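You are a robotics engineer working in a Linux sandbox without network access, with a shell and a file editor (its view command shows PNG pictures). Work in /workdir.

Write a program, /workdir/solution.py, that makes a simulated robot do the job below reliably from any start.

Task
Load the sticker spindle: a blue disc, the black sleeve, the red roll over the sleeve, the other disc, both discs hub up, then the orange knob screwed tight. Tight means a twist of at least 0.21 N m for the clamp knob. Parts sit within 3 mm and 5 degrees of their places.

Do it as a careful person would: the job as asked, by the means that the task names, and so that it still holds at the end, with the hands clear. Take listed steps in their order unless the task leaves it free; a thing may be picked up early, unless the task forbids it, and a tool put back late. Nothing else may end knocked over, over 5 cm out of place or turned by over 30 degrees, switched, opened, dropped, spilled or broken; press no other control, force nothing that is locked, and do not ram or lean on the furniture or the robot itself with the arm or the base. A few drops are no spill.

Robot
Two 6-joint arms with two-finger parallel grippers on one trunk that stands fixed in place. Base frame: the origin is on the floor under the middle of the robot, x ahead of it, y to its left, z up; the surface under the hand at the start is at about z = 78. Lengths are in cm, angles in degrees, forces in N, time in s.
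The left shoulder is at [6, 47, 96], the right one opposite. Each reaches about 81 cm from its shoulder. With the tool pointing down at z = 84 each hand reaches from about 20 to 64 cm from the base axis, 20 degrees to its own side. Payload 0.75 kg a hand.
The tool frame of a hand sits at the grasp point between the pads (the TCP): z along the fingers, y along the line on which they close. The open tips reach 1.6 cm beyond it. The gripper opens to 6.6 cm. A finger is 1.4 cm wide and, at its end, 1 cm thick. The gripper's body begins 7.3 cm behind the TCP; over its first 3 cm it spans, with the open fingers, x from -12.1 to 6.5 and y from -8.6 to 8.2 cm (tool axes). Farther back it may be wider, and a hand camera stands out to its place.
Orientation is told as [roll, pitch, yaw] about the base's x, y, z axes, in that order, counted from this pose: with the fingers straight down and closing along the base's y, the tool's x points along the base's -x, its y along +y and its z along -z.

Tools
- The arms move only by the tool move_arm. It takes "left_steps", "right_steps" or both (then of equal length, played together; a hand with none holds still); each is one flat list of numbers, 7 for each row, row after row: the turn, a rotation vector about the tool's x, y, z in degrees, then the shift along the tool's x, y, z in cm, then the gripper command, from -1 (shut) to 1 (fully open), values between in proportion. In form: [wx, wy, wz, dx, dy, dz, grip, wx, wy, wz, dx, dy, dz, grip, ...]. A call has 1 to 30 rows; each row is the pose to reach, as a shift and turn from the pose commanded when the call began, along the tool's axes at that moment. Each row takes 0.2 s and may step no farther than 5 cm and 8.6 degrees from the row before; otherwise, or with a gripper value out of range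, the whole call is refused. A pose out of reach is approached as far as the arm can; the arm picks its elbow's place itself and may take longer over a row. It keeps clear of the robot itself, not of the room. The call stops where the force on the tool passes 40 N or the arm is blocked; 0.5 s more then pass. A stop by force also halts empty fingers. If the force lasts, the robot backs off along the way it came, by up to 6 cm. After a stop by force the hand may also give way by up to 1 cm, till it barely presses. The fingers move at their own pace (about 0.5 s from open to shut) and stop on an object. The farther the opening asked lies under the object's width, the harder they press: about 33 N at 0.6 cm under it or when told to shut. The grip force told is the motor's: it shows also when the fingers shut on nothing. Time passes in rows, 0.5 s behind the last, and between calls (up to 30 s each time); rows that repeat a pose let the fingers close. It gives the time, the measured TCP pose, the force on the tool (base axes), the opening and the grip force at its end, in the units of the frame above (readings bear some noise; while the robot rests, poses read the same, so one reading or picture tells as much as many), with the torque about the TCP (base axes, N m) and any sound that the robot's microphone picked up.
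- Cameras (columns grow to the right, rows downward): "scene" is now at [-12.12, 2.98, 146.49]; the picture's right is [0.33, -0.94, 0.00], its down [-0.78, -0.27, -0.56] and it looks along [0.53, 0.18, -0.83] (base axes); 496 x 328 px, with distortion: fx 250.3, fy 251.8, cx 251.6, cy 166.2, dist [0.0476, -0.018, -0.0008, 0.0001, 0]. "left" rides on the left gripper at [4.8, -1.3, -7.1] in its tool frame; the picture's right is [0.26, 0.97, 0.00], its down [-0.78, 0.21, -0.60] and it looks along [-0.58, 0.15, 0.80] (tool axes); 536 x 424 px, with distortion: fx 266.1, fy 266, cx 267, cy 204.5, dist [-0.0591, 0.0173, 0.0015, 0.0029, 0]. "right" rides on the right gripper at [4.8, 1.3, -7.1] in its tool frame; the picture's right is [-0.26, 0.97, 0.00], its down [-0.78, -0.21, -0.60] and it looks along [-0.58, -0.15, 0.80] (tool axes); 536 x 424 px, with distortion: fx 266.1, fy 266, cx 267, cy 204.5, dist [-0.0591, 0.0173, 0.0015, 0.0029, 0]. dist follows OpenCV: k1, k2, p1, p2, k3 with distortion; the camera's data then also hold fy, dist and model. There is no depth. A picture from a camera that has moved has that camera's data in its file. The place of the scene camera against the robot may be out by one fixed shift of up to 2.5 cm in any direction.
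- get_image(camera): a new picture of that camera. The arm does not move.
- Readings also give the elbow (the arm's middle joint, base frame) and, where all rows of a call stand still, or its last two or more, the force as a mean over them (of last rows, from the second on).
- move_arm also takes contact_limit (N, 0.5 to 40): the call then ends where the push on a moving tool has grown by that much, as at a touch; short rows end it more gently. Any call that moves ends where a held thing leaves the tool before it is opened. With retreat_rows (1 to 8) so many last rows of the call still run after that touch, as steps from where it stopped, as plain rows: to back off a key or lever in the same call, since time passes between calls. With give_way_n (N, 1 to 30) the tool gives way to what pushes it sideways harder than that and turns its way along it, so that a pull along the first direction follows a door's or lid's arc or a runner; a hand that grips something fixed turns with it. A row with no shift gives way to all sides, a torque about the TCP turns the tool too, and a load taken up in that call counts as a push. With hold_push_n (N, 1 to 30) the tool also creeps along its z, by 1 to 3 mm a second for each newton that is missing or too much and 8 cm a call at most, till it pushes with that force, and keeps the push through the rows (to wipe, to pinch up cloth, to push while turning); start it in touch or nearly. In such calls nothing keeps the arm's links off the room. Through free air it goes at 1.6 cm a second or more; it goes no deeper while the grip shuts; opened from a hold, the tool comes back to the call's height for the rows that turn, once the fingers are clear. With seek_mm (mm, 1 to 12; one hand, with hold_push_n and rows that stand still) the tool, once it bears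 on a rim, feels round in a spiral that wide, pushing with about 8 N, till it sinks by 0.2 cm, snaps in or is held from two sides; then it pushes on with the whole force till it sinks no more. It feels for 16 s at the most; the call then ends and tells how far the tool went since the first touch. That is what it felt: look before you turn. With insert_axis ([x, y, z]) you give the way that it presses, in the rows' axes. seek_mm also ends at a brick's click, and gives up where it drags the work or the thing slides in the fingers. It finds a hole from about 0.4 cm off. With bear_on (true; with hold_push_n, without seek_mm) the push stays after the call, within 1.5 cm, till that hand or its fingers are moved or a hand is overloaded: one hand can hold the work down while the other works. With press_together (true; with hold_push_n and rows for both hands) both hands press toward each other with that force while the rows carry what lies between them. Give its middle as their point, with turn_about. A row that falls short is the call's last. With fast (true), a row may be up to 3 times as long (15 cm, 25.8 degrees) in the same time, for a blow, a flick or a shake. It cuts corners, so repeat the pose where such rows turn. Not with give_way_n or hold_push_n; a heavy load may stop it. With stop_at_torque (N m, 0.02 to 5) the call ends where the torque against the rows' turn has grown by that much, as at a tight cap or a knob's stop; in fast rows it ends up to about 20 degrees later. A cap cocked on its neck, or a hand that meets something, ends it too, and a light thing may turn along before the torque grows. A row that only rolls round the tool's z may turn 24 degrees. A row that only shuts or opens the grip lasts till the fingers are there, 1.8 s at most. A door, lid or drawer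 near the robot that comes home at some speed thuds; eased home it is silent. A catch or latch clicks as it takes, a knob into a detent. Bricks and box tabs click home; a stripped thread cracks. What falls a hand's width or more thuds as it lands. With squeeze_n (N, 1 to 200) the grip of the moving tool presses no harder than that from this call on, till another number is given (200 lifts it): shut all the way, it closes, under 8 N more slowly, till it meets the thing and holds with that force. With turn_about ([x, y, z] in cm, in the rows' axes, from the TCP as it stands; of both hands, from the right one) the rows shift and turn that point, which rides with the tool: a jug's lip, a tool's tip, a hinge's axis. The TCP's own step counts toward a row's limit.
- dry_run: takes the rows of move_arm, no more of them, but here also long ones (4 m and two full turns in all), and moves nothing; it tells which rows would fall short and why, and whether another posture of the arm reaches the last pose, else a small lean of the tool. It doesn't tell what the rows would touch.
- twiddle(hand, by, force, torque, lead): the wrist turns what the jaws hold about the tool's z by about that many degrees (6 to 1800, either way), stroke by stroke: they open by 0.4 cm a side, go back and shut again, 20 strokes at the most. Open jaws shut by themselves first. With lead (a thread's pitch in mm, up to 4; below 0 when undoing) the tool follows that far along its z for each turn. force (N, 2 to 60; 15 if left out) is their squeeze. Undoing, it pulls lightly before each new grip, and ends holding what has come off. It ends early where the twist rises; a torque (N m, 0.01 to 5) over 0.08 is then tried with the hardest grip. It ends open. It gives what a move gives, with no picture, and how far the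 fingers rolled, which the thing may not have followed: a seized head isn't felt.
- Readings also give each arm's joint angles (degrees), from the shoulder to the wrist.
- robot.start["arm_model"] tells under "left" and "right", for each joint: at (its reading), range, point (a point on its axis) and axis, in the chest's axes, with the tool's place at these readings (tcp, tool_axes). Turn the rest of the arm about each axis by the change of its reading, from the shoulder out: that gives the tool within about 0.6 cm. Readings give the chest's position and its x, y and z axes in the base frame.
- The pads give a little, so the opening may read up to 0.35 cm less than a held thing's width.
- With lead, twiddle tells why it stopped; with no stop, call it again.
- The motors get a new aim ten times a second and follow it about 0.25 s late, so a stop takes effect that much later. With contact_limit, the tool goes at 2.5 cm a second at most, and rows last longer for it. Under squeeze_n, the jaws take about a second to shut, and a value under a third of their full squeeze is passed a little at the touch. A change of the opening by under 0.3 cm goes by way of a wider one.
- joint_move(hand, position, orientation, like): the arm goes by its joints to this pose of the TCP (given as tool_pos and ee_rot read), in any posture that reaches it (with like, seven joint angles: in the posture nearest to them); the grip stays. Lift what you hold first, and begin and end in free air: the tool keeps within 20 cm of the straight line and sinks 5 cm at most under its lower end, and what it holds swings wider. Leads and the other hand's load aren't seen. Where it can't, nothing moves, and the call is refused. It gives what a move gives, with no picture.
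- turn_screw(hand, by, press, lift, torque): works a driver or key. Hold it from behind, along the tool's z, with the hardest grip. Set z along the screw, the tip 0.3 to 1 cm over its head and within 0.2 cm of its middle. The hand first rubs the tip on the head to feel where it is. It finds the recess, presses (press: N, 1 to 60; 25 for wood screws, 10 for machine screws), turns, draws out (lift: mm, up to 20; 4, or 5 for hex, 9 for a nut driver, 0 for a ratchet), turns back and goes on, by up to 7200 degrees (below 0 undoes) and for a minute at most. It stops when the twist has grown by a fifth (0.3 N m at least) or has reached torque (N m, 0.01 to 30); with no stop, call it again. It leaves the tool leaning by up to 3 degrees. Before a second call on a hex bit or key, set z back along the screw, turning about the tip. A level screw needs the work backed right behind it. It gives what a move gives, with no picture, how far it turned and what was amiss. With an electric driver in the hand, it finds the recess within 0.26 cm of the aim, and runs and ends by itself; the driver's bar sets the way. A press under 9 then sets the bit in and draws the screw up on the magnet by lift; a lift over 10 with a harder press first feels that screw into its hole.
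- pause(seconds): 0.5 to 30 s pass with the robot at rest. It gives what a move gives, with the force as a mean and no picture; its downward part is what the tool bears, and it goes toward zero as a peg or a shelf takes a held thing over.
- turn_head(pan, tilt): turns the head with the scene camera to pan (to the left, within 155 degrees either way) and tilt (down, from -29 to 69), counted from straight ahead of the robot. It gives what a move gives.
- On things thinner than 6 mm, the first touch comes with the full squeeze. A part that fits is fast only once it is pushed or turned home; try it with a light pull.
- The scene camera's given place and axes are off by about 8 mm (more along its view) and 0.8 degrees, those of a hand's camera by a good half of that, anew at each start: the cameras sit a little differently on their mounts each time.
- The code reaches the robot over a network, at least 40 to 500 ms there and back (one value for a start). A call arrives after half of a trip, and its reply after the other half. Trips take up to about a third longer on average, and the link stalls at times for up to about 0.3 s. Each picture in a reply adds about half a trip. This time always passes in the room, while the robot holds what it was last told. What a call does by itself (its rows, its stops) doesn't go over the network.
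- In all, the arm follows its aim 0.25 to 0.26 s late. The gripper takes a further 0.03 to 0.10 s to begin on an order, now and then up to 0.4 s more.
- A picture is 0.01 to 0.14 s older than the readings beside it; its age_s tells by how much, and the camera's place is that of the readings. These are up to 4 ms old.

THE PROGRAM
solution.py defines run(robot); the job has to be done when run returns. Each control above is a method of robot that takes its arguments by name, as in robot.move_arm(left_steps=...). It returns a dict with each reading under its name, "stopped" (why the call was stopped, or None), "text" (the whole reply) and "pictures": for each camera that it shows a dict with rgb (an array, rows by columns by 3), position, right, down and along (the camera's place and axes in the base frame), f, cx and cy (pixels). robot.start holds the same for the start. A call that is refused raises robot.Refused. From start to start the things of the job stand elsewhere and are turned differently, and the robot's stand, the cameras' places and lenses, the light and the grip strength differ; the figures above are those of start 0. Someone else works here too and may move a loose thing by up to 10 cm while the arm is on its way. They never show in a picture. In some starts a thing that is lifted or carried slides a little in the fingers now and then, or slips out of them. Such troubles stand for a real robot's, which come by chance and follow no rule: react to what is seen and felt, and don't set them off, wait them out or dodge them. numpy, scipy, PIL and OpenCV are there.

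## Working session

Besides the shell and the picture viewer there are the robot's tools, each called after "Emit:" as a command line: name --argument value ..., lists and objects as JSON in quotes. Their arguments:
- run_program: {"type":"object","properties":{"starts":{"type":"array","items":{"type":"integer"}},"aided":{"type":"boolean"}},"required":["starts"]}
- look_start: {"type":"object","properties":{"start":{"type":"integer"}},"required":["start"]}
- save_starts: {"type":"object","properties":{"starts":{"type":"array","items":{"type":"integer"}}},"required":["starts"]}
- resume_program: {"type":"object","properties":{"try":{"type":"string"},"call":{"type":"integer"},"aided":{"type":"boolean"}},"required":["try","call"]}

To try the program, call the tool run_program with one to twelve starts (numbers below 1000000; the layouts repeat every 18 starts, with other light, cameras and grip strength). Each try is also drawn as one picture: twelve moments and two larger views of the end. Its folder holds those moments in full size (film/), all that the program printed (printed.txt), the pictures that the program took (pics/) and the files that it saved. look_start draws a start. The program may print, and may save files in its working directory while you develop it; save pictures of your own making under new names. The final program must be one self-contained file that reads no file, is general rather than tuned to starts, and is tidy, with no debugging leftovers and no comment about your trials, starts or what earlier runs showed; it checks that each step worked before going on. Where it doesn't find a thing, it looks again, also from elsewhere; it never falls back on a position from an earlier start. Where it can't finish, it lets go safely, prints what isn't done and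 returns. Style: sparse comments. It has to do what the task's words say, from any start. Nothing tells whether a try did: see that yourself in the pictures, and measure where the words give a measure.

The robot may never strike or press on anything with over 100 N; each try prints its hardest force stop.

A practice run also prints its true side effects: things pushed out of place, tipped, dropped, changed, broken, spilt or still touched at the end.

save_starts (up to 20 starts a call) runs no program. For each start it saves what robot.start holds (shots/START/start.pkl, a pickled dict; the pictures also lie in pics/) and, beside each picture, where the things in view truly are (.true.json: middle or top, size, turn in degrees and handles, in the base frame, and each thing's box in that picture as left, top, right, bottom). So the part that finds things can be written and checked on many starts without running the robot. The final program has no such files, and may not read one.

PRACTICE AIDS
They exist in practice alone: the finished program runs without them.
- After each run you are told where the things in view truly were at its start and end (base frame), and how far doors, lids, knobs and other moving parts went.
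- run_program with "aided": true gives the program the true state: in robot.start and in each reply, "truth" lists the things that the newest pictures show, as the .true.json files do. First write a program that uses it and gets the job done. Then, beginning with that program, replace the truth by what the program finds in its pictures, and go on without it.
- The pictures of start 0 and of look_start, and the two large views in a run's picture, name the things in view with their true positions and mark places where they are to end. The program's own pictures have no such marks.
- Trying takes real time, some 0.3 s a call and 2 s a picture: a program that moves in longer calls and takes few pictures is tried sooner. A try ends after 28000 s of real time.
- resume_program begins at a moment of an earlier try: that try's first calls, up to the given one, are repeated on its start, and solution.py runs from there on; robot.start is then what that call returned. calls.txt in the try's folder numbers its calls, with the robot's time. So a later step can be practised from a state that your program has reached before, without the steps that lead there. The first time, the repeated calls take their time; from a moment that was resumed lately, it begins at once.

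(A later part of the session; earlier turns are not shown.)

View /workdir/dev/h0.png

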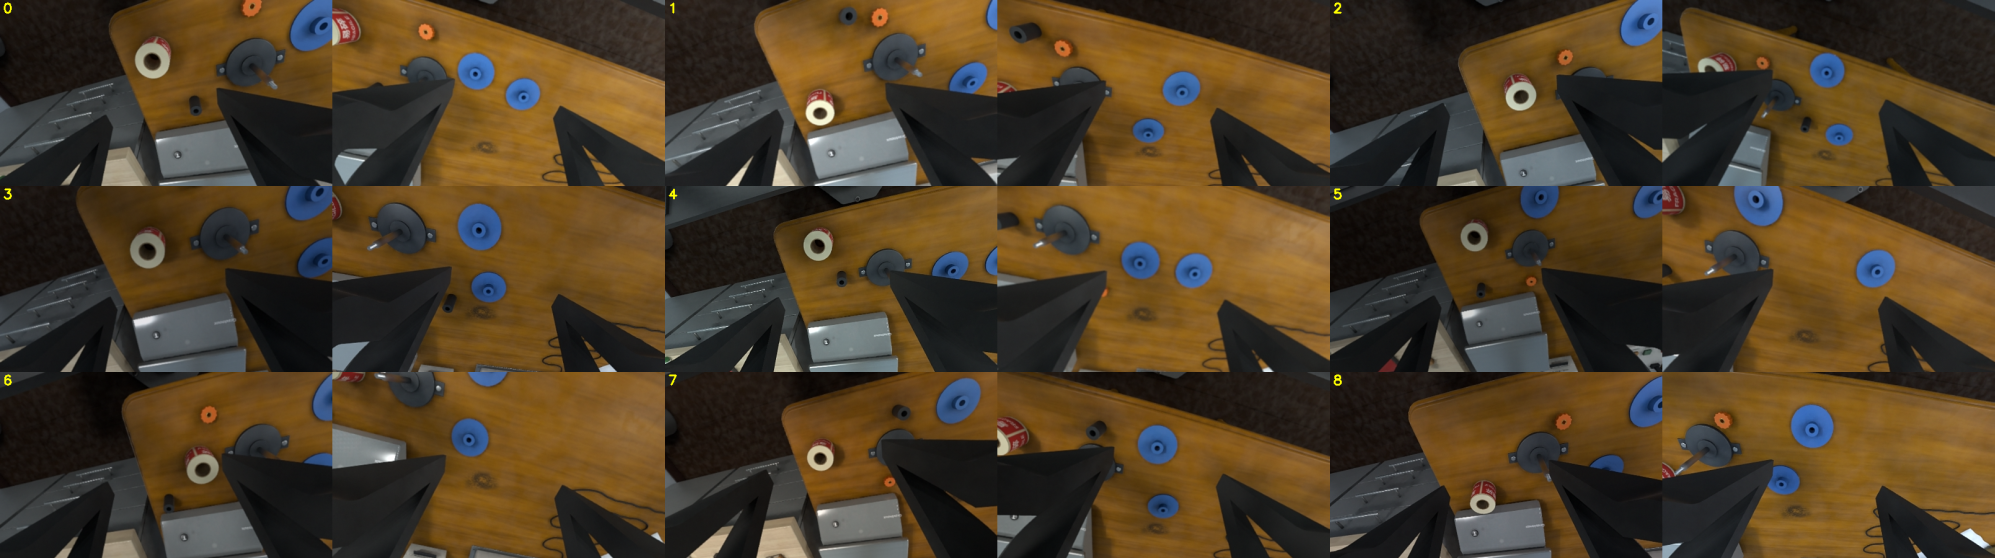

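View /workdir/dev/z.png

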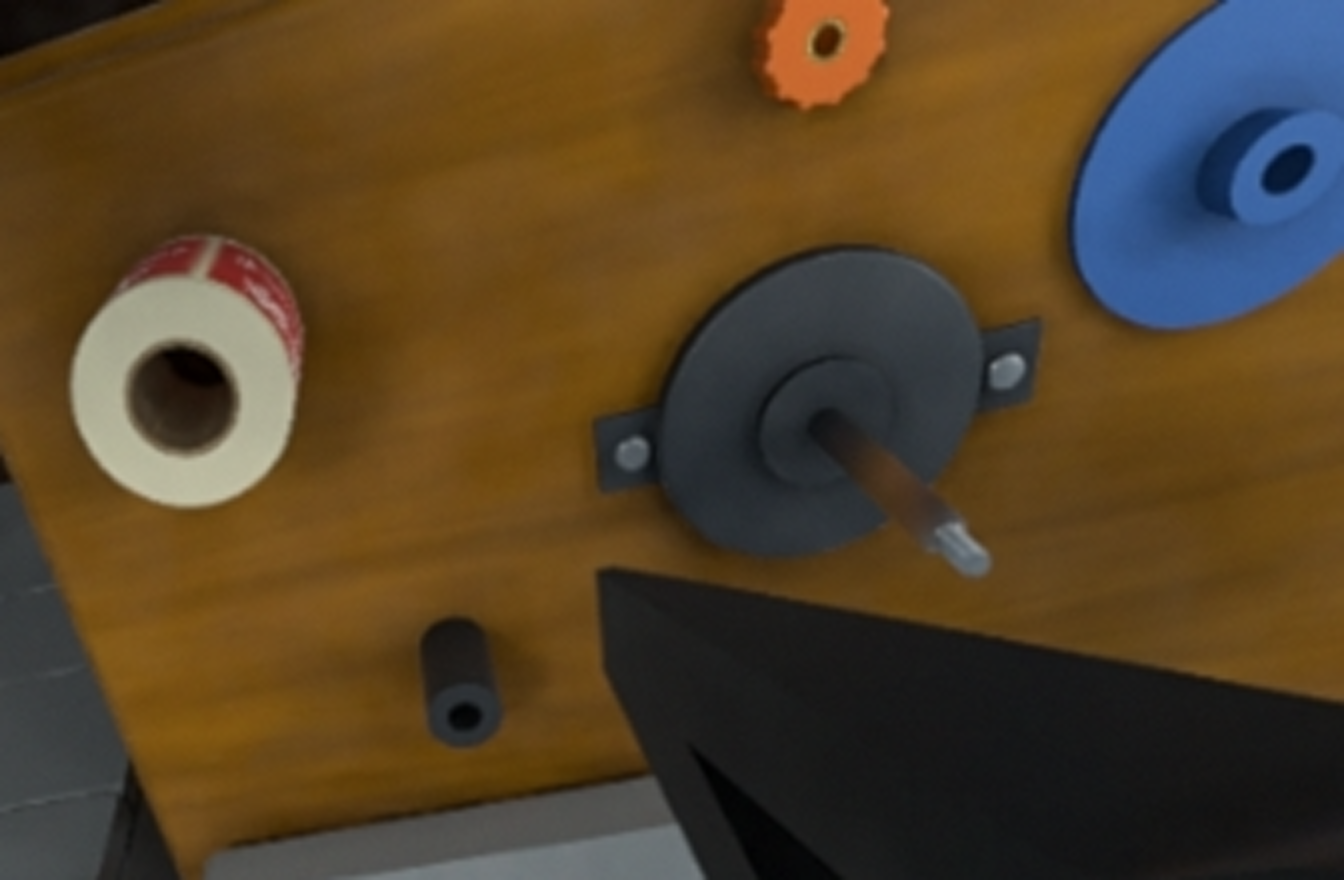

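```bash
cd /workdir; cat > dev/base.py <<'E'
import numpy as np, pickle, time, os
from scipy.spatial.transform import Rotation as Rot
R0=np.diag([-1.,1,-1])
def rpy(a): return Rot.from_euler('xyz',a,degrees=True).as_matrix()@R0
def toolR(yaw,tilt): return rpy([0,-tilt,yaw])
class Log:
    def __init__(s,robot):
        s.r=robot; s.L=[('start',{},robot.start)]; s.last=robot.start; s.Refused=robot.Refused; s.start=robot.start
    def __getattr__(s,n):
        f=getattr(s.r,n)
        def g(**k):
            t=time.time(); o=f(**k); s.dt=time.time()-t
            s.L.append((n,k,o))
            if 'left_tool_pos' in o: s.last=o
            return o
        return g
    def save(s):
        import copy
        L=[]
        for n,k,o in s.L:
            o=dict(o)
            if 'pictures' in o: o['pictures']={c:dict(p) for c,p in o['pictures'].items()}
            L.append((n,k,o))
        pickle.dump(L,open('log.pkl','wb'))
def pose(o,h): return np.array(o[h+'_tool_pos']),rpy(o[h+'_ee_rot'])
def goto(r,h,p,R,g,step=2.5,**k):
    p0,Rc=pose(r.last,h)
    d=Rc.T@(np.array(p)-p0); w=Rot.from_matrix(Rc.T@R).as_rotvec(degrees=True)
    n=int(min(29,max(1,np.ceil(np.linalg.norm(d)/step),np.ceil(np.linalg.norm(w)/6))))
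    rows=[]
    for i in range(1,n+1): rows+=list(w*i/n)+list(d*i/n)+[g]
    return r.move_arm(**{h+'_steps':[float(x) for x in rows]},**k)
def shift(r,h,dw,g,n=1,**k):
    p0,Rc=pose(r.last,h)
    d=Rc.T@np.array(dw,float); rows=[]
    for i in range(1,n+1): rows+=[0,0,0]+list(d*i/n)+[g]
    return r.move_arm(**{h+'_steps':[float(x) for x in rows]},**k)
def show(r,h,tag=''):
    o=r.last
    print(tag,'t',o['time_s'],o[h+'_tool_pos'],o[h+'_ee_rot'],'F',o[h+'_wrist_force'],'q',o[h+'_joint angles'],'gap',o[h+'_finger_gap'],o['stopped'],list(o.get('pictures',{})),'%.1fs'%r.dt)
E
cat > dev/e1.py <<'E'
def run(robot):
    r=Log(robot)
    try:
        o=goto(r,'right',[25,-28,108],toolR(30,0),1); show(r,'right'); print(o['text'])
        h='left'
        o=goto(r,h,[40,4,98],toolR(-50,10),1); show(r,h)
        o=goto(r,h,[41,2,94],toolR(-50,20),1); show(r,h)
        o=goto(r,h,[41,2,94],toolR(-50,20),1); show(r,h)
        for d in ([.2,0,0],)*4+([-.2,0,0],)*6+([0,0,.2],)*3+([0,0,-.2],)*5:
            shift(r,h,d,1); show(r,h,str(d))
        r.pause(seconds=2); show(r,h,'pause')
        r.pause(seconds=5); show(r,h,'pause')
        o=r.get_image(camera='left'); print(o['text']); print(o.keys())
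        o=goto(r,h,[40,4,92],toolR(-50,40),1); show(r,h)
        o=goto(r,h,[37,7,88],toolR(-50,40),1); show(r,h)
        o=r.dry_run(left_steps=[0,0,0,0,0,40,1]); print(o)
    finally: r.save()
E
cat dev/base.py dev/e1.py > solution.py
```

```text
(no output)
```

Emit:
run_program --starts '[0]' --aided true

```text
start 0: the program ran to its end; ended at 36 s after 28 calls; force stops 0; side effects: none; picture: runs/003_start0/film.png
truly, at the start (base frame, cm): guide disc middle [40.4, 24.9, 78.9], turned -178.0 degrees; core sleeve middle [47.8, -9.0, 80.2], turned 129.0 degrees; sticker roll middle [36.0, -14.3, 80.8], turned 6.0 degrees; guide disc middle [38.1, 13.0, 78.9], turned -90.0 degrees; clamp knob middle [32.7, 2.1, 78.9], turned 161.0 degrees; parcel scale tare button middle [57.6, -15.0, 84.4], slid to -0.0 (shut 0.0, open 0.2); parcel scale middle [69.5, -9.0, 97.0], turned -90.0 degrees; rubber stamp middle [66.0, -36.0, 90.9], turned -80.0 degrees
truly, at the end (base frame, cm): guide disc middle [40.4, 24.9, 78.9], turned -178.0 degrees; core sleeve middle [47.8, -9.0, 80.2], turned 129.0 degrees; sticker roll middle [36.0, -14.3, 80.8], turned 6.0 degrees; guide disc middle [38.1, 13.0, 78.9], turned -90.0 degrees; clamp knob middle [32.7, 2.1, 78.9], turned 161.0 degrees; parcel scale tare button middle [57.6, -15.0, 84.4], slid to -0.0 (shut 0.0, open 0.2); parcel scale middle [69.5, -9.0, 97.0], turned -90.0 degrees
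truly, parts that move: parcel scale tare button slides from 0 (shut) to 2 (open) mm: -0 at the start, -0 to -0 on the way, -0 at the end
52.9, 32.2, 0.0, 70.5, -1.2, 58.3, 3.4] gap 6.61 None [] 0.7s
[0, 0, -0.2] t 21.8 [40.57, 1.81, 92.78] [0.0, -19.4, -50.0] F [5.7, -7.6, -0.1] q [52.9, 32.2, 0.0, 70.5, -1.2, 58.0, 3.4] gap 6.61 None [] 0.7s
[0, 0, -0.2] t 22.8 [40.51, 1.85, 92.55] [0.0, -19.4, -50.0] F [6.3, -6.5, 1.1] q [53.0, 32.1, 0.0, 71.0, -1.2, 57.6, 3.4] gap 6.61 None [] 1.1s
[0, 0, -0.2] t 23.7 [40.52, 1.82, 92.54] [0.0, -19.5, -50.0] F [5.7, -6.9, 1.2] q [53.0, 32.1, 0.0, 71.1, -1.2, 57.4, 3.4] gap 6.61 None [] 0.7s
pause t 26.4 [40.49, 1.83, 92.53] [0.0, -19.5, -50.0] F [3.9, -5.1, 0.9] q [53.0, 32.1, 0.0, 71.2, -1.2, 57.4, 3.4] gap 6.61 None [] 1.4s
pause t 32.1 [40.45, 1.85, 92.55] [0.1, -19.5, -50.1] F [3.6, -3.3, -0.7] q [53.0, 32.0, 0.0, 71.3, -1.3, 57.3, 3.4] gap 6.61 None [] 3.2s
taken
dict_keys(['stopped', 'text', 'taken', 'truth', 'pictures'])
 t 34.0 [39.91, 3.79, 91.42] [-0.4, -39.2, -49.9] F [5.1, -7.6, -1.9] q [52.3, 21.0, 0.0, 98.9, -3.2, 21.0, 4.8] gap 6.61 None [] 1.3s
 t 35.4 [37.31, 7.31, 88.12] [0.2, -40.3, -49.7] F [5.1, -6.6, -3.0] q [52.5, 17.7, 0.0, 112.7, -12.2, 9.6, 14.1] gap 6.61 None [] 1.0s
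{'stopped': None, 'text': 'left hand would fall short: row 1 (row 1: joint 2 at its end (1 is at the shoulder); short by 12.8 cm and 0.0 degrees; no clear posture reaches the last pose from here)', 'left hand would fall short': 'row 1 (row 1: joint 2 at its end (1 is at the shoulder); short by 12.8 cm and 0.0 degrees; no clear posture reaches the last pose from here)', 'truth': [{'name': 'guide disc', 'centre': [40.4, 24.9, 78.9], 'size': [8.0, 8.0, 1.8], 'yaw': -178.0, 'tilt': 0, 'foot_top_z': [78.0, 79.8]}, {'name': 'core sleeve', 'centre': [47.8, -9.0, 80.2], 'size': [2.4, 2.4, 4.4], 'yaw': 129.0, 'tilt': 0, 'foot_top_z': [78.0, 82.4]}, {'name': 'sticker roll', 'centre': [36.0, -14.3, 80.8], 'size': [5.6, 5.6, 5.6], 'yaw': 6.0, 'tilt': 0, 'foot_top_z': [78.0, 83.6]}, {'name': 'guide disc', 'centre': [38.1, 13.0, 78.9], 'size': [8.0, 8.0, 1.8], 'yaw': -90.0, 'tilt': 0, 'foot_top_z': [78.0, 79.8]}, {'name': 'clamp knob', 'centre': [32.7, 2.1, 78.9], 'size': [2.8, 2.8, 1.8], 'yaw': 161.0, 'tilt': 0, 'foot_top_z': [78.0, 79.8]}, {'name': 'parcel scale tare button', 'centre': [57.6, -15.0, 84.4], 'handles': [[57.6, -15.0, 84.6]], 'moves': 'slides', 'axis': [0.51, 0.0, -0.86], 'now': -0.0, 'shut_open': [0.0, 0.2]}, {'name': 'parcel scale', 'centre': [69.5, -9.0, 97.0], 'size': [24.0, 31.0, 38.0], 'yaw': -90.0, 'tilt': 0, 'foot_top_z': [78.0, 116.0]}], 'pictures': {}}
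```

```bash
cd /workdir; ls -R runs/003_start0 | head -40; cat runs/003_start0/printed.txt; cat runs/003_start0/calls.txt | head -8
```

```text
runs/003_start0:
calls.txt
film
film.png
log.pkl
pics
printed.txt
solution.py

runs/003_start0/film:
00_0s.png
01_5s.png
02_5s.png
03_11s.png
04_11s.png
05_16s.png
06_16s.png
07_22s.png
08_22s.png
09_32s.png
10_32s.png
11_36s.png

runs/003_start0/pics:
000_left.json
000_left.png
000_right.json
000_right.png
000_scene.json
000_scene.png
030_left.json
030_left.png
 t 2.5 [25.19, -27.7, 107.94] [0.2, -0.4, 29.9] F [4.1, 4.7, 4.9] q [45.1, -16.6, 0.0, 103.8, 0.1, 92.4, 15.1] gap 6.61 None [] 1.7s
time_s: 2.5
left_tool_pos: [31.28, 16.66, 107.46]
left_ee_rot: [0.5, 0.5, 0.0]
left_wrist_force: [-0.4, 1.3, -1.5]
left_ft_torque: [0.0, 0.02, 0.01]
left_finger_gap: 6.61
left_grasp_force: 0.1
left_joint angles: [50.2, 7.5, 0.0, 77.8, 0.1, 95.4, 50.1]
left_elbow: [12.36, 39.69, 124.88]
right_tool_pos: [25.19, -27.7, 107.94]
right_ee_rot: [0.2, -0.4, 29.9]
right_wrist_force: [4.1, 4.7, 4.9]
right_ft_torque: [0.1, -0.15, -0.01]
right_finger_gap: 6.61
right_grasp_force: 0.0
right_joint angles: [45.1, -16.6, 0.0, 103.8, 0.1, 92.4, 15.1]
right_elbow: [4.1, -49.2, 126.4]
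right joints allow a turn about the tool's z of: [160.0, -190.0]
chest position: [-0.0, 0.01, 96.0]
chest axes: [[1.0, 0.0, 0.0], [0.0, 1.0, 0.0], [0.0, 0.0, 1.0]]
head pan, tilt: [19.1, 56.0]
 t 5.0 [39.86, 4.42, 98.22] [0.2, -9.7, -49.6] F [-6.6, 9.5, -2.4] q [51.7, 32.2, 0.0, 58.3, -0.6, 79.8, 2.1] gap 6.61 None [] 1.9s
 t 6.1 [41.29, 1.76, 94.01] [-0.2, -19.8, -50.3] F [3.1, -3.7, 1.8] q [52.2, 32.4, 0.0, 67.9, -0.5, 60.0, 1.9] gap 6.61 None [] 1.4s
 t 7.0 [40.95, 1.89, 93.08] [-0.3, -19.4, -49.9] F [6.4, -6.5, 1.0] q [52.4, 32.4, 0.0, 69.6, -0.7, 58.6, 2.7] gap 6.61 None [] 0.7s
[0.2, 0, 0] t 8.0 [40.97, 1.9, 93.03] [0.0, -19.5, -50.0] F [1.4, -1.9, 0.3] q [52.5, 32.3, 0.0, 69.8, -1.0, 58.5, 2.8] gap 6.61 None [] 0.7s
[0.2, 0, 0] t 8.9 [41.0, 1.88, 93.09] [0.0, -19.6, -50.1] F [-4.0, 4.1, -1.9] q [52.5, 32.3, 0.0, 69.7, -1.0, 58.5, 2.7] gap 6.61 None [] 0.8s
[0.2, 0, 0] t 9.8 [41.24, 1.88, 93.33] [0.1, -19.9, -50.1] F [-4.9, 5.2, -2.3] q [52.3, 32.3, 0.0, 69.3, -1.0, 58.5, 2.6] gap 6.61 None [] 0.8s
[0.2, 0, 0] t 10.8 [41.45, 1.88, 93.56] [0.1, -20.1, -50.1] F [-2.8, 2.2, -1.8] q [52.1, 32.3, 0.0, 68.9, -0.9, 58.7, 2.3] gap 6.61 None [] 0.8s
[-0.2, 0, 0] t 11.7 [41.48, 1.89, 93.57] [0.1, -20.2, -50.1] F [-0.8, 1.9, 0.2] q [52.1, 32.4, 0.0, 68.9, -0.9, 58.7, 2.3] gap 6.61 None [] 1.1s
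[-0.2, 0, 0] t 12.6 [41.39, 1.89, 93.47] [0.0, -20.1, -50.0] F [2.9, -4.0, 1.3] q [52.2, 32.3, 0.0, 69.0, -0.9, 58.6, 2.4] gap 6.61 None [] 0.9s
[-0.2, 0, 0] t 13.5 [41.19, 1.83, 93.3] [0.0, -19.9, -50.0] F [4.8, -5.1, 1.5] q [52.4, 32.3, 0.0, 69.4, -0.9, 58.4, 2.7] gap 6.61 None [] 0.8s
[-0.2, 0, 0] t 14.4 [41.04, 1.8, 93.16] [0.0, -19.8, -50.0] F [4.8, -6.4, 1.8] q [52.5, 32.3, 0.0, 69.6, -1.0, 58.3, 2.9] gap 6.61 None [] 0.9s
[-0.2, 0, 0] t 15.4 [40.88, 1.89, 92.87] [0.0, -19.5, -50.0] F [6.6, -6.4, 0.0] q [52.6, 32.3, 0.0, 70.1, -1.0, 58.1, 3.0] gap 6.61 None [] 0.9s
[-0.2, 0, 0] t 16.3 [40.62, 1.86, 92.59] [0.0, -19.3, -50.0] F [6.9, -7.5, 0.6] q [52.9, 32.3, 0.0, 70.7, -1.2, 57.8, 3.3] gap 6.61 None [] 0.9s
[0, 0, 0.2] t 17.2 [40.59, 1.88, 92.58] [0.0, -19.2, -50.0] F [1.1, -1.8, -2.5] q [52.9, 32.3, 0.0, 70.7, -1.2, 57.9, 3.3] gap 6.61 None [] 1.3s
[0, 0, 0.2] t 18.1 [40.52, 1.92, 92.58] [0.1, -19.0, -50.0] F [1.8, -2.4, -3.5] q [52.9, 32.3, 0.0, 70.7, -1.2, 58.1, 3.3] gap 6.61 None [] 0.9s
[0, 0, 0.2] t 19.0 [40.49, 2.01, 92.64] [0.1, -18.7, -50.0] F [0.3, 2.2, -3.8] q [52.9, 32.2, 0.0, 70.5, -1.2, 58.6, 3.3] gap 6.61 None [] 0.9s
[0, 0, -0.2] t 20.0 [40.48, 1.98, 92.69] [0.1, -18.7, -50.0] F [2.0, -1.5, -2.4] q [52.9, 32.2, 0.0, 70.5, -1.2, 58.6, 3.3] gap 6.61 None [] 0.8s
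[0, 0, -0.2] t 20.9 [40.53, 1.87, 92.77] [0.1, -19.1, -50.0] F [5.5, -5.3, 1.7] q [52.9, 32.2, 0.0, 70.5, -1.2, 58.3, 3.4] gap 6.61 None [] 0.7s
[0, 0, -0.2] t 21.8 [40.57, 1.81, 92.78] [0.0, -19.4, -50.0] F [5.7, -7.6, -0.1] q [52.9, 32.2, 0.0, 70.5, -1.2, 58.0, 3.4] gap 6.61 None [] 0.7s
[0, 0, -0.2] t 22.8 [40.51, 1.85, 92.55] [0.0, -19.4, -50.0] F [6.3, -6.5, 1.1] q [53.0, 32.1, 0.0, 71.0, -1.2, 57.6, 3.4] gap 6.61 None [] 1.1s
[0, 0, -0.2] t 23.7 [40.52, 1.82, 92.54] [0.0, -19.5, -50.0] F [5.7, -6.9, 1.2] q [53.0, 32.1, 0.0, 71.1, -1.2, 57.4, 3.4] gap 6.61 None [] 0.7s
pause t 26.4 [40.49, 1.83, 92.53] [0.0, -19.5, -50.0] F [3.9, -5.1, 0.9] q [53.0, 32.1, 0.0, 71.2, -1.2, 57.4, 3.4] gap 6.61 None [] 1.4s
pause t 32.1 [40.45, 1.85, 92.55] [0.1, -19.5, -50.1] F [3.6, -3.3, -0.7] q [53.0, 32.0, 0.0, 71.3, -1.3, 57.3, 3.4] gap 6.61 None [] 3.2s
taken
dict_keys(['stopped', 'text', 'taken', 'truth', 'pictures'])
 t 34.0 [39.91, 3.79, 91.42] [-0.4, -39.2, -49.9] F [5.1, -7.6, -1.9] q [52.3, 21.0, 0.0, 98.9, -3.2, 21.0, 4.8] gap 6.61 None [] 1.3s
 t 35.4 [37.31, 7.31, 88.12] [0.2, -40.3, -49.7] F [5.1, -6.6, -3.0] q [52.5, 17.7, 0.0, 112.7, -12.2, 9.6, 14.1] gap 6.61 None [] 1.0s
{'stopped': None, 'text': 'left hand would fall short: row 1 (row 1: joint 2 at its end (1 is at the shoulder); short by 12.8 cm and 0.0 degrees; no clear posture reaches the last pose from here)', 'left hand would fall short': 'row 1 (row 1: joint 2 at its end (1 is at the shoulder); short by 12.8 cm and 0.0 degrees; no clear posture reaches the last pose from here)', 'truth': [{'name': 'guide disc', 'centre': [40.4, 24.9, 78.9], 'size': [8.0, 8.0, 1.8], 'yaw': -178.0, 'tilt': 0, 'foot_top_z': [78.0, 79.8]}, {'name': 'core sleeve', 'centre': [47.8, -9.0, 80.2], 'size': [2.4, 2.4, 4.4], 'yaw': 129.0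, 'tilt': 0, 'foot_top_z': [78.0, 82.4]}, {'name': 'sticker roll', 'centre': [36.0, -14.3, 80.8], 'size': [5.6, 5.6, 5.6], 'yaw': 6.0, 'tilt': 0, 'foot_top_z': [78.0, 83.6]}, {'name': 'guide disc', 'centre': [38.1, 13.0, 78.9], 'size': [8.0, 8.0, 1.8], 'yaw': -90.0, 'tilt': 0, 'foot_top_z': [78.0, 79.8]}, {'name': 'clamp knob', 'centre': [32.7, 2.1, 78.9], 'size': [2.8, 2.8, 1.8], 'yaw': 161.0, 'tilt': 0, 'foot_top_z': [78.0, 79.8]}, {'name': 'parcel scale tare button', 'centre': [57.6, -15.0, 84.4], 'handles': [[57.6, -15.0, 84.6]], 'moves': 'slides', 'axis': [0.51, 0.0, -0.86], 'now': -0.0, 'shut_open': [0.0, 0.2]}, {'name': 'parcel scale', 'centre': [69.5, -9.0, 97.0], 'size': [24.0, 31.0, 38.0], 'yaw': -90.0, 'tilt': 0, 'foot_top_z': [78.0, 116.0]}], 'pictures': {}}
1 2.5 s move_arm
2 5.0 s move_arm
3 6.1 s move_arm
4 7.0 s move_arm
5 8.0 s move_arm
6 8.9 s move_arm
7 9.8 s move_arm
8 10.8 s move_arm
```

View /workdir/runs/003_start0/film.png

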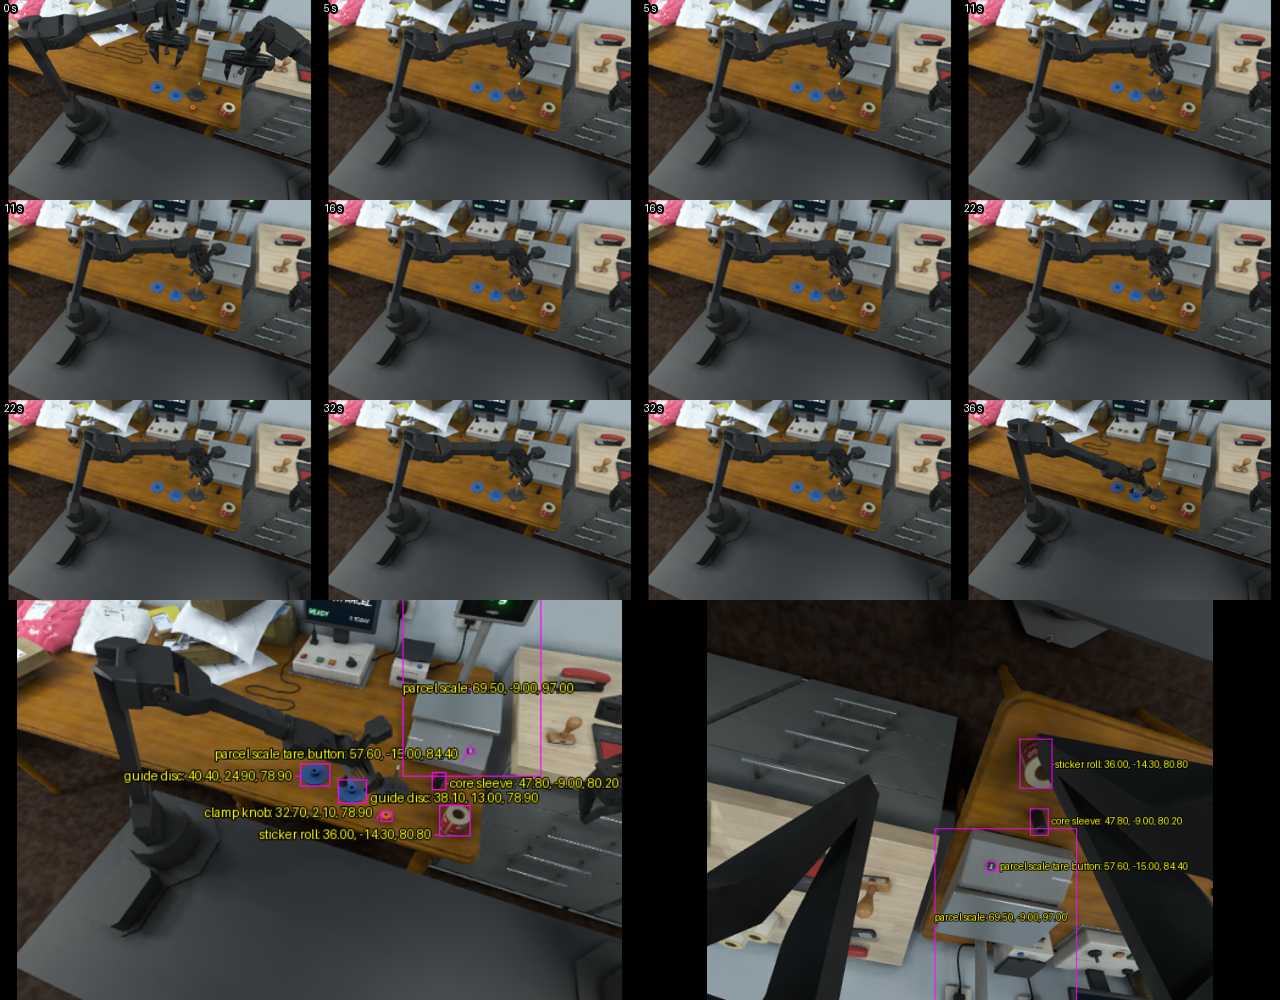

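```bash
cd /workdir; cat > dev/up.py <<'E'
import sys,cv2
f=sys.argv[1]; im=cv2.imread(f)
if len(sys.argv)>2:
    x0,y0,x1,y1=map(int,sys.argv[2:6]); im=im[y0:y1,x0:x1]
k=min(1200/im.shape[1],950/im.shape[0])
cv2.imwrite('/workdir/dev/z.png',cv2.resize(im,None,fx=k,fy=k,interpolation=cv2.INTER_CUBIC)); print(k)
E
python3 dev/up.py runs/003_start0/pics/030_left.png; cat runs/003_start0/pics/030_left.json
```

```text
2.2388059701492535
{"position": [35.08, 6.39, 97.74], "right": [0.5851, 0.8065, -0.0853], "down": [0.5, -0.2758, 0.821], "along": [0.6386, -0.5229, -0.5646], "f": 266.1, "cx": 267.0, "cy": 204.5, "fy": 266.0, "dist": [-0.0591, 0.0173, 0.0015, 0.0029, 0], "model": "radial", "age_s": 0.02}
```

View /workdir/dev/z.png

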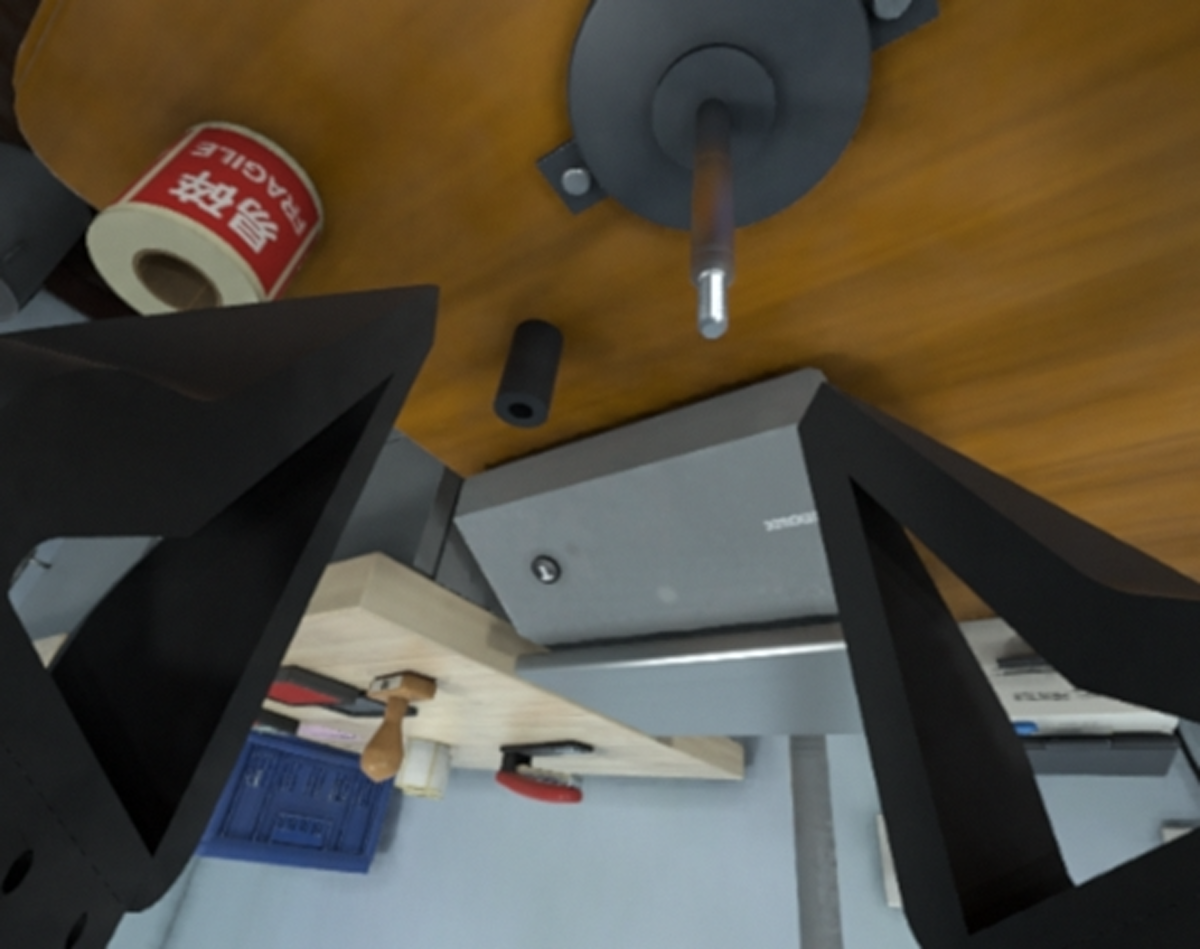

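```bash
cd /workdir; cat >> dev/base.py <<'E'
JJ=[0,1,3,4,5,6]
class Kin:
    def __init__(s,start,h):
        m=start['arm_model'][h]; c=np.array(start['chest position']); A=np.array(start['chest axes']).T
        s.at=np.radians(np.array(m['at'])[JJ]); s.pt=np.array(m['point'])[JJ]@A.T+c
        ax=np.array(m['axis'])[JJ]@A.T; s.ax=ax/np.linalg.norm(ax,axis=1)[:,None]
        s.tcp=A@np.array(m['tcp'])+c; s.R=Rot.from_matrix(A@np.array(m['tool_axes']).T).as_matrix()
        s.rng=np.radians(np.array(m['range'])[JJ])
    def fk(s,q):
        R=np.eye(3); t=np.zeros(3); P=[];W=[]
        for a,p,d in zip(s.ax,s.pt,q-s.at):
            P.append(R@p+t); W.append(R@a)
            Q=Rot.from_rotvec(a*d).as_matrix(); t=t+R@(p-Q@p); R=R@Q
        p=R@s.tcp+t; W=np.array(W)
        return p,R@s.R,np.vstack([np.cross(W,p-np.array(P)).T,W.T])
    def ik(s,p,R,q):
        q=q.copy()
        for i in range(30):
            p1,R1,J=s.fk(q); e=np.r_[p-p1,Rot.from_matrix(R@R1.T).as_rotvec()]
            if np.abs(e).max()<1e-6: break
            d=np.linalg.solve(J,e); q+=d*min(1,.3/np.abs(d).max())
        return q
def qread(o,h): return np.radians(np.array(o[h+'_joint angles'])[JJ])
def row(p0,Ra,p,R,g): return [float(x) for x in np.r_[Rot.from_matrix(Ra.T@R).as_rotvec(degrees=True),Ra.T@(p-p0),g]]
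def torpy(R): return [float(x) for x in Rot.from_matrix(R@R0).as_euler('xyz',degrees=True)]
E
cat > dev/e2.py <<'E'
np.set_printoptions(precision=2,suppress=True,linewidth=200)
def run(robot):
    r=Log(robot)
    try:
      for h,o_,sg in (('left','right',1),('right','left',-1)):
        K=Kin(robot.start,h)
        r.joint_move(hand=o_,position=[22,-26*sg,106],orientation=[0,0,40*sg]); show(r,o_,'jm')
        for P,tilt in (([38,6*sg,96],0),([42,0,96],25)):
            pc=np.array(P,float); Rc=toolR(-50*sg,tilt)
            o=r.joint_move(hand=h,position=P,orientation=torpy(Rc)); show(r,h,'jm')
            qc=K.ik(pc,Rc,qread(o,h))
            def rep(tag,qt):
                o=r.last; p,R=pose(o,h); q=K.ik(p,R,qread(o,h)); J=K.fk(q)[2].copy(); J[:3]/=100
                tau=J.T@np.r_[o[h+'_wrist_force'],o[h+'_ft_torque']]
                print(tag,'dq',np.degrees(q-qt),'tau',tau,'ikerr',np.degrees(q-qread(o,h)),'dp',p-K.fk(qt)[0])
            rep('jm',qc)
            q0=qc.copy()
            def seq(qs):
                nonlocal pc,Rc
                rows=[]
                for q in qs:
                    p,R,_=K.fk(q); rows+=row(pc,Rc,p,R,1)
                r.move_arm(**{h+'_steps':rows}); pc,Rc=p,R
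            S=np.radians([1,1,-1,1,1,1]); prev=q0
            for a in (1.5,-1.5,1.5,0):
                qt=q0+a*S; seq([prev+(qt-prev)*i/6 for i in (1,2,3,4,5,6,6,6)]); rep(a,qt); prev=qt
            r.pause(seconds=3); rep('pause',qt)
            r.get_image(camera=h)
    finally: r.save()
E
cat dev/base.py dev/e2.py > solution.py
```

```text
(no output)
```

Emit:
run_program --starts '[0,3]'

```text
start 0: the program ran to its end; ended at 64 s after 30 calls; force stops 0; side effects: none; picture: runs/004_start0/film.png
truly, at the start (base frame, cm): guide disc middle [40.4, 24.9, 78.9], turned -178.0 degrees; core sleeve middle [47.8, -9.0, 80.2], turned 129.0 degrees; sticker roll middle [36.0, -14.3, 80.8], turned 6.0 degrees; guide disc middle [38.1, 13.0, 78.9], turned -90.0 degrees; clamp knob middle [32.7, 2.1, 78.9], turned 161.0 degrees; parcel scale tare button middle [57.6, -15.0, 84.4], slid to -0.0 (shut 0.0, open 0.2); parcel scale middle [69.5, -9.0, 97.0], turned -90.0 degrees; rubber stamp middle [66.0, -36.0, 90.9], turned -80.0 degrees
truly, at the end (base frame, cm): guide disc middle [40.4, 24.9, 78.9], turned -178.0 degrees; core sleeve middle [47.8, -9.0, 80.2], turned 129.0 degrees; sticker roll middle [36.0, -14.3, 80.8], turned 6.0 degrees; guide disc middle [38.1, 13.0, 78.9], turned -90.0 degrees; clamp knob middle [32.7, 2.1, 78.9], turned 161.0 degrees; parcel scale tare button middle [57.6, -15.0, 84.4], slid to -0.0 (shut 0.0, open 0.2); parcel scale middle [69.5, -9.0, 97.0], turned -90.0 degrees; rubber stamp middle [66.0, -36.0, 90.9], turned -80.0 degrees
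truly, parts that move: parcel scale tare button slides from 0 (shut) to 2 (open) mm: -0 at the start, -0 to -0 on the way, -0 at the end
.3  0.16] tau [ 0.74 -0.89 -2.28  0.25 -1.49  0.03] ikerr [ 0.05  0.02 -0.03 -0.13 -0.02  0.13] dp [-0.3  -0.02 -2.28]
pause dq [0.13 2.07 0.12 0.28 0.3  0.1 ] tau [ 0.55  0.19 -1.22  0.18 -1.02  0.01] ikerr [ 0.01 -0.04  0.02 -0.01 -0.02  0.07] dp [-0.28  0.02 -2.26]
jm t 33.3 [22.26, 25.69, 105.36] [0.3, 0.9, -40.5] F [4.3, -4.6, 1.5] q [52.7, -16.5, 0.0, 108.6, -0.1, 88.9, 12.2] gap 6.61 None [] 1.5s
jm t 35.2 [37.6, -6.22, 95.22] [0.1, 1.3, 49.6] F [-7.8, -9.5, -2.7] q [52.2, 35.1, 0.0, 58.6, 0.1, 87.7, 2.5] gap 6.61 None [] 1.5s
jm dq [ 0.14  0.19  1.17  0.16 -0.07  0.53] tau [0.17 1.5  3.5  0.14 2.45 0.01] ikerr [-0.04 -0.04  0.06  0.06 -0.08  0.01] dp [-0.4  -0.22 -0.78]
1.5 dq [-0.11  0.4   0.83 -0.35 -0.19 -0.33] tau [ 0.12  0.56  2.24 -0.02  1.77 -0.  ] ikerr [ 0.01  0.07 -0.09  0.05  0.1  -0.06] dp [ 0.03 -0.33 -0.79]
-1.5 dq [0.03 2.59 0.07 0.21 0.06 0.01] tau [ 0.09 -0.86 -3.55  0.04 -2.72  0.02] ikerr [ 0.04 -0.04  0.05 -0.09 -0.05 -0.01] dp [-0.12  0.   -2.38]
1.5 dq [ 0.01  0.32  0.95 -0.45 -0.22 -0.21] tau [-0.17  1.49  3.69 -0.17  2.59 -0.04] ikerr [-0.07 -0.01  0.13 -0.04 -0.13 -0.04] dp [-0.05 -0.31 -0.78]
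0 dq [0.18 1.84 0.02 0.07 0.13 0.08] tau [ 0.33 -1.2  -2.52  0.16 -1.63 -0.  ] ikerr [-0.   -0.09  0.21 -0.02 -0.17 -0.05] dp [-0.2   0.05 -1.68]
pause dq [0.13 1.85 0.05 0.08 0.2  0.13] tau [-0.25 -0.7  -1.67 -0.03 -1.12  0.02] ikerr [-0.05 -0.08  0.13 -0.02 -0.01  0.  ] dp [-0.19  0.   -1.7 ]
jm t 50.1 [41.98, -0.22, 93.19] [-0.1, -21.7, 50.0] F [8.2, 10.8, 0.6] q [52.8, 35.1, 0.0, 65.2, -1.3, 58.1, 3.3] gap 6.61 None [] 1.2s
jm dq [-0.15  2.84 -0.36  0.15  0.81 -0.17] tau [ 0.03 -0.59 -3.32  0.07 -2.42  0.04] ikerr [ 0.01  0.01 -0.02 -0.04 -0.01 -0.02] dp [-0.02 -0.22 -2.81]
1.5 dq [-0.08  1.27  0.96 -0.09 -0.34 -0.22] tau [-0.42  1.9   3.   -0.19  1.64 -0.05] ikerr [-0.02 -0.06 -0.    0.03 -0.07  0.02] dp [-0.1  -0.32 -1.89]
-1.5 dq [ 0.04  2.87 -0.37  0.32  0.51  0.23] tau [ 0.59 -0.28 -2.96  0.2  -2.23  0.07] ikerr [-0.    0.04 -0.03 -0.07  0.09  0.08] dp [-0.13  0.04 -2.8 ]
1.5 dq [-0.2   0.58  0.55  0.1   0.14 -0.36] tau [ 0.05  1.31  3.69 -0.06  2.45 -0.03] ikerr [-0.04  0.05 -0.11 -0.09  0.02  0.09] dp [-0.02 -0.33 -0.98]
0 dq [ 0.21  2.01 -0.11  0.03  0.21  0.22] tau [ 0.   -0.76 -2.62  0.03 -1.76  0.02] ikerr [-0.03 -0.02  0.02  0.04  0.08 -0.04] dp [-0.21  0.09 -2.03]
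pause dq [ 0.19  1.97  0.05 -0.01  0.08  0.32] tau [ 0.06 -0.61 -2.02  0.06 -1.34  0.03] ikerr [-0.05 -0.06  0.09  0.   -0.04  0.06] dp [-0.2   0.05 -2.08]

start 3: the program ran to its end; ended at 68 s after 30 calls; force stops 0; side effects: none; picture: runs/004_start3/film.png
truly, at the start (base frame, cm): guide disc middle [34.1, 11.9, 78.9], turned -85.0 degrees; core sleeve middle [51.3, 7.3, 80.2], turned 89.0 degrees; sticker roll middle [35.0, -16.0, 80.8], turned -152.0 degrees; guide disc middle [46.5, 15.8, 78.9], turned -167.0 degrees; clamp knob middle [27.0, -6.6, 78.9], turned 104.0 degrees; parcel scale tare button middle [52.6, -20.0, 84.4], slid to -0.0 (shut 0.0, open 0.2); parcel scale middle [64.5, -14.0, 97.0], turned -90.0 degrees; rubber stamp middle [61.0, -41.0, 90.9], turned -80.0 degrees
truly, at the end (base frame, cm): guide disc middle [34.1, 11.9, 78.9], turned -85.0 degrees; core sleeve middle [51.3, 7.3, 80.2], turned 89.0 degrees; sticker roll middle [35.0, -16.0, 80.8], turned -152.0 degrees; guide disc middle [46.5, 15.8, 78.9], turned -167.0 degrees; clamp knob middle [27.0, -6.6, 78.9], turned 104.0 degrees; parcel scale tare button middle [52.6, -20.0, 84.4], slid to -0.0 (shut 0.0, open 0.2); parcel scale middle [64.5, -14.0, 97.0], turned -90.0 degrees; feed key middle [85.5, 0.0, 86.0], slid to -0.0 (shut 0.0, open 0.3)
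truly, parts that move: parcel scale tare button slides from 0 (shut) to 2 (open) mm: -0 at the start, -0 to -0 on the way, -0 at the end; feed key slides from 0 (shut) to 3 (open) mm: -0 at the start, -0 to -0 on the way, -0 at the end
15 -0.65 -2.16  0.04 -1.43  0.04] ikerr [-0.02  0.04 -0.07  0.08  0.02  0.05] dp [-0.2  -0.02 -1.92]
pause dq [ 0.22  1.8   0.08 -0.26  0.24  0.47] tau [ 0.37 -0.74 -1.64  0.15 -0.98  0.04] ikerr [-0.   -0.02 -0.02 -0.05  0.04  0.13] dp [-0.2   0.02 -1.94]
jm t 35.8 [22.28, 25.74, 105.4] [0.2, 0.9, -40.0] F [4.4, -4.9, 2.2] q [52.5, -16.6, 0.0, 108.6, 0.1, 89.0, 12.5] gap 6.62 None [] 1.3s
jm t 37.9 [37.68, -6.29, 95.31] [-0.1, 1.6, 50.1] F [-6.9, -8.4, -2.1] q [52.1, 35.3, 0.0, 58.1, 0.0, 88.3, 2.0] gap 6.57 None [] 1.6s
jm dq [ 0.1   0.43  0.58 -0.04  0.59 -0.  ] tau [ 0.16  1.33  3.15  0.02  2.33 -0.01] ikerr [ 0.03  0.03 -0.09 -0.04  0.01 -0.02] dp [-0.32 -0.29 -0.69]
1.5 dq [-0.26  0.61  0.44 -0.05 -0.03 -0.29] tau [-0.04  1.78  3.67 -0.15  2.39 -0.01] ikerr [-0.04  0.11 -0.14  0.05  0.1  -0.  ] dp [ 0.11 -0.28 -0.78]
-1.5 dq [ 0.19  2.76 -0.14  0.11  0.49  0.18] tau [-0.12 -0.36 -3.07  0.04 -2.54  0.05] ikerr [ 0.02  0.06 -0.01  0.01  0.01 -0.04] dp [-0.26  0.02 -2.43]
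1.5 dq [-0.05 -0.02  1.31 -0.37 -0.65 -0.08] tau [ 0.3   0.87  3.03  0.03  2.26 -0.07] ikerr [-0.02 -0.03  0.03 -0.07 -0.13  0.01] dp [-0.02 -0.31 -0.66]
0 dq [ 0.1   1.6  -0.15  0.17  0.45  0.09] tau [ 0.02 -0.93 -2.    0.06 -1.22  0.04] ikerr [ 0.03  0.1  -0.13 -0.03  0.07 -0.02] dp [-0.19  0.   -1.37]
pause dq [0.07 1.53 0.07 0.17 0.3  0.16] tau [ 0.2  -0.39 -1.19  0.13 -0.79  0.03] ikerr [-0.    0.02 -0.01 -0.03  0.02  0.05] dp [-0.19 -0.04 -1.42]
jm t 54.0 [41.99, -0.22, 93.21] [-0.1, -21.8, 49.8] F [8.1, 9.7, -0.2] q [52.8, 35.1, 0.0, 65.3, -1.4, 58.0, 3.5] gap 6.57 None [] 1.2s
jm dq [-0.13  2.78 -0.27  0.04  0.69  0.09] tau [-0.29 -0.03 -2.75 -0.1  -2.13 -0.01] ikerr [ 0.04 -0.04 -0.06 -0.05 -0.02  0.05] dp [-0.01 -0.22 -2.79]
1.5 dq [-0.13  1.18  1.03 -0.36 -0.4  -0.04] tau [-0.07  1.68  2.18 -0.08  1.05 -0.05] ikerr [-0.05 -0.05  0.04  0.05 -0.11 -0.08] dp [ 0.01 -0.4  -1.83]
-1.5 dq [ 0.1   2.92 -0.25  0.04  0.23 -0.01] tau [ 0.35 -0.66 -3.11  0.08 -2.12  0.01] ikerr [-0.03  0.   -0.04 -0.05  0.03  0.05] dp [-0.09  0.06 -2.89]
1.5 dq [-0.08  0.54  0.59 -0.24 -0.03 -0.26] tau [ 0.15  0.58  2.01 -0.01  1.32 -0.04] ikerr [-0.    0.02  0.1  -0.03 -0.04 -0.  ] dp [-0.01 -0.28 -0.94]
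0 dq [ 0.13  2.06  0.07  0.33  0.36 -0.01] tau [ 0.65  0.74 -0.16  0.24 -0.5   0.02] ikerr [ 0.   -0.07 -0.02  0.03  0.05  0.04] dp [-0.29 -0.01 -2.22]
pause dq [0.13 2.02 0.02 0.2  0.35 0.06] tau [ 0.34  0.93  0.02  0.2  -0.39  0.05] ikerr [ 0.01 -0.    0.04 -0.09 -0.06  0.12] dp [-0.25 -0.01 -2.15]
```

```bash
cd /workdir; cut -c1-190 runs/004_start0/printed.txt | sed 's/ikerr \[[^]]*\]//' | head -18
```

```text
jm t 1.7 [22.11, -25.74, 105.45] [-0.2, 1.2, 40.0] F [3.4, 5.4, 5.3] q [52.7, -16.6, 0.0, 108.6, 0.1, 89.3, 12.7] gap 6.61 None [] 1.4s
jm t 3.3 [37.83, 6.36, 95.31] [0.1, 1.4, -49.4] F [-6.4, 9.7, -2.0] q [51.9, 35.2, 0.0, 58.3, -0.1, 88.0, 2.5] gap 6.61 None [] 1.3s
jm dq [-0.08  0.35  0.72 -0.04  0.33  0.52] tau [-0.54  1.32  3.31 -0.15  2.51  0.05]  dp [-0.17  0.36 -0.69]
1.5 dq [-0.05  0.17  1.04 -0.36 -0.57  0.12] tau [-0.02 -0.25  0.47 -0.06  0.67 -0.02]  dp [ 0.02  0.25 -0.69]
-1.5 dq [0.02 2.57 0.04 0.31 0.2  0.2 ] tau [ 0.34 -0.39 -2.95  0.18 -2.4   0.04]  dp [-0.17  0.01 -2.35]
1.5 dq [-0.3   0.42  0.52 -0.05  0.07 -0.13] tau [-0.17  1.62  3.37 -0.15  2.21 -0.01]  dp [ 0.1   0.35 -0.65]
0 dq [ 0.11  1.74 -0.34  0.18  0.5   0.31] tau [ 0.   -0.66 -1.93  0.09 -1.32 -0.  ]  dp [-0.17 -0.05 -1.4 ]
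pause dq [ 0.07  1.75 -0.3   0.18  0.54  0.26] tau [-0.36 -0.3  -1.35 -0.07 -1.02  0.05]  dp [-0.16 -0.   -1.43]
jm t 18.1 [41.96, 0.27, 93.06] [0.0, -21.9, -49.9] F [7.4, -10.0, 0.4] q [52.8, 34.9, 0.0, 65.7, -1.3, 57.5, 3.3] gap 6.61 None [] 1.1s
jm dq [-0.19  2.64  0.3   0.22  0.16 -0.14] tau [ 0.12 -0.46 -3.    0.05 -2.19  0.03]  dp [-0.04  0.27 -2.94]
1.5 dq [-0.19  1.1   0.65 -0.17 -0.05 -0.29] tau [-0.05  1.49  2.31 -0.08  1.25 -0.03]  dp [ 0.05  0.37 -1.55]
-1.5 dq [ 0.28  2.62  0.32 -0.22  0.19  0.4 ] tau [ 0.25 -0.04 -2.66  0.06 -1.99 -0.01]  dp [-0.31  0.03 -2.94]
1.5 dq [-0.17  0.63  0.17  0.    0.39 -0.38] tau [-0.06  0.76  2.93 -0.1   2.03 -0.04]  dp [ 0.03  0.27 -0.81]
0 dq [0.17 2.12 0.07 0.26 0.3  0.16] tau [ 0.74 -0.89 -2.28  0.25 -1.49  0.03]  dp [-0.3  -0.02 -2.28]
pause dq [0.13 2.07 0.12 0.28 0.3  0.1 ] tau [ 0.55  0.19 -1.22  0.18 -1.02  0.01]  dp [-0.28  0.02 -2.26]
jm t 33.3 [22.26, 25.69, 105.36] [0.3, 0.9, -40.5] F [4.3, -4.6, 1.5] q [52.7, -16.5, 0.0, 108.6, -0.1, 88.9, 12.2] gap 6.61 None [] 1.5s
jm t 35.2 [37.6, -6.22, 95.22] [0.1, 1.3, 49.6] F [-7.8, -9.5, -2.7] q [52.2, 35.1, 0.0, 58.6, 0.1, 87.7, 2.5] gap 6.61 None [] 1.5s
jm dq [ 0.14  0.19  1.17  0.16 -0.07  0.53] tau [0.17 1.5  3.5  0.14 2.45 0.01]  dp [-0.4  -0.22 -0.78]
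```

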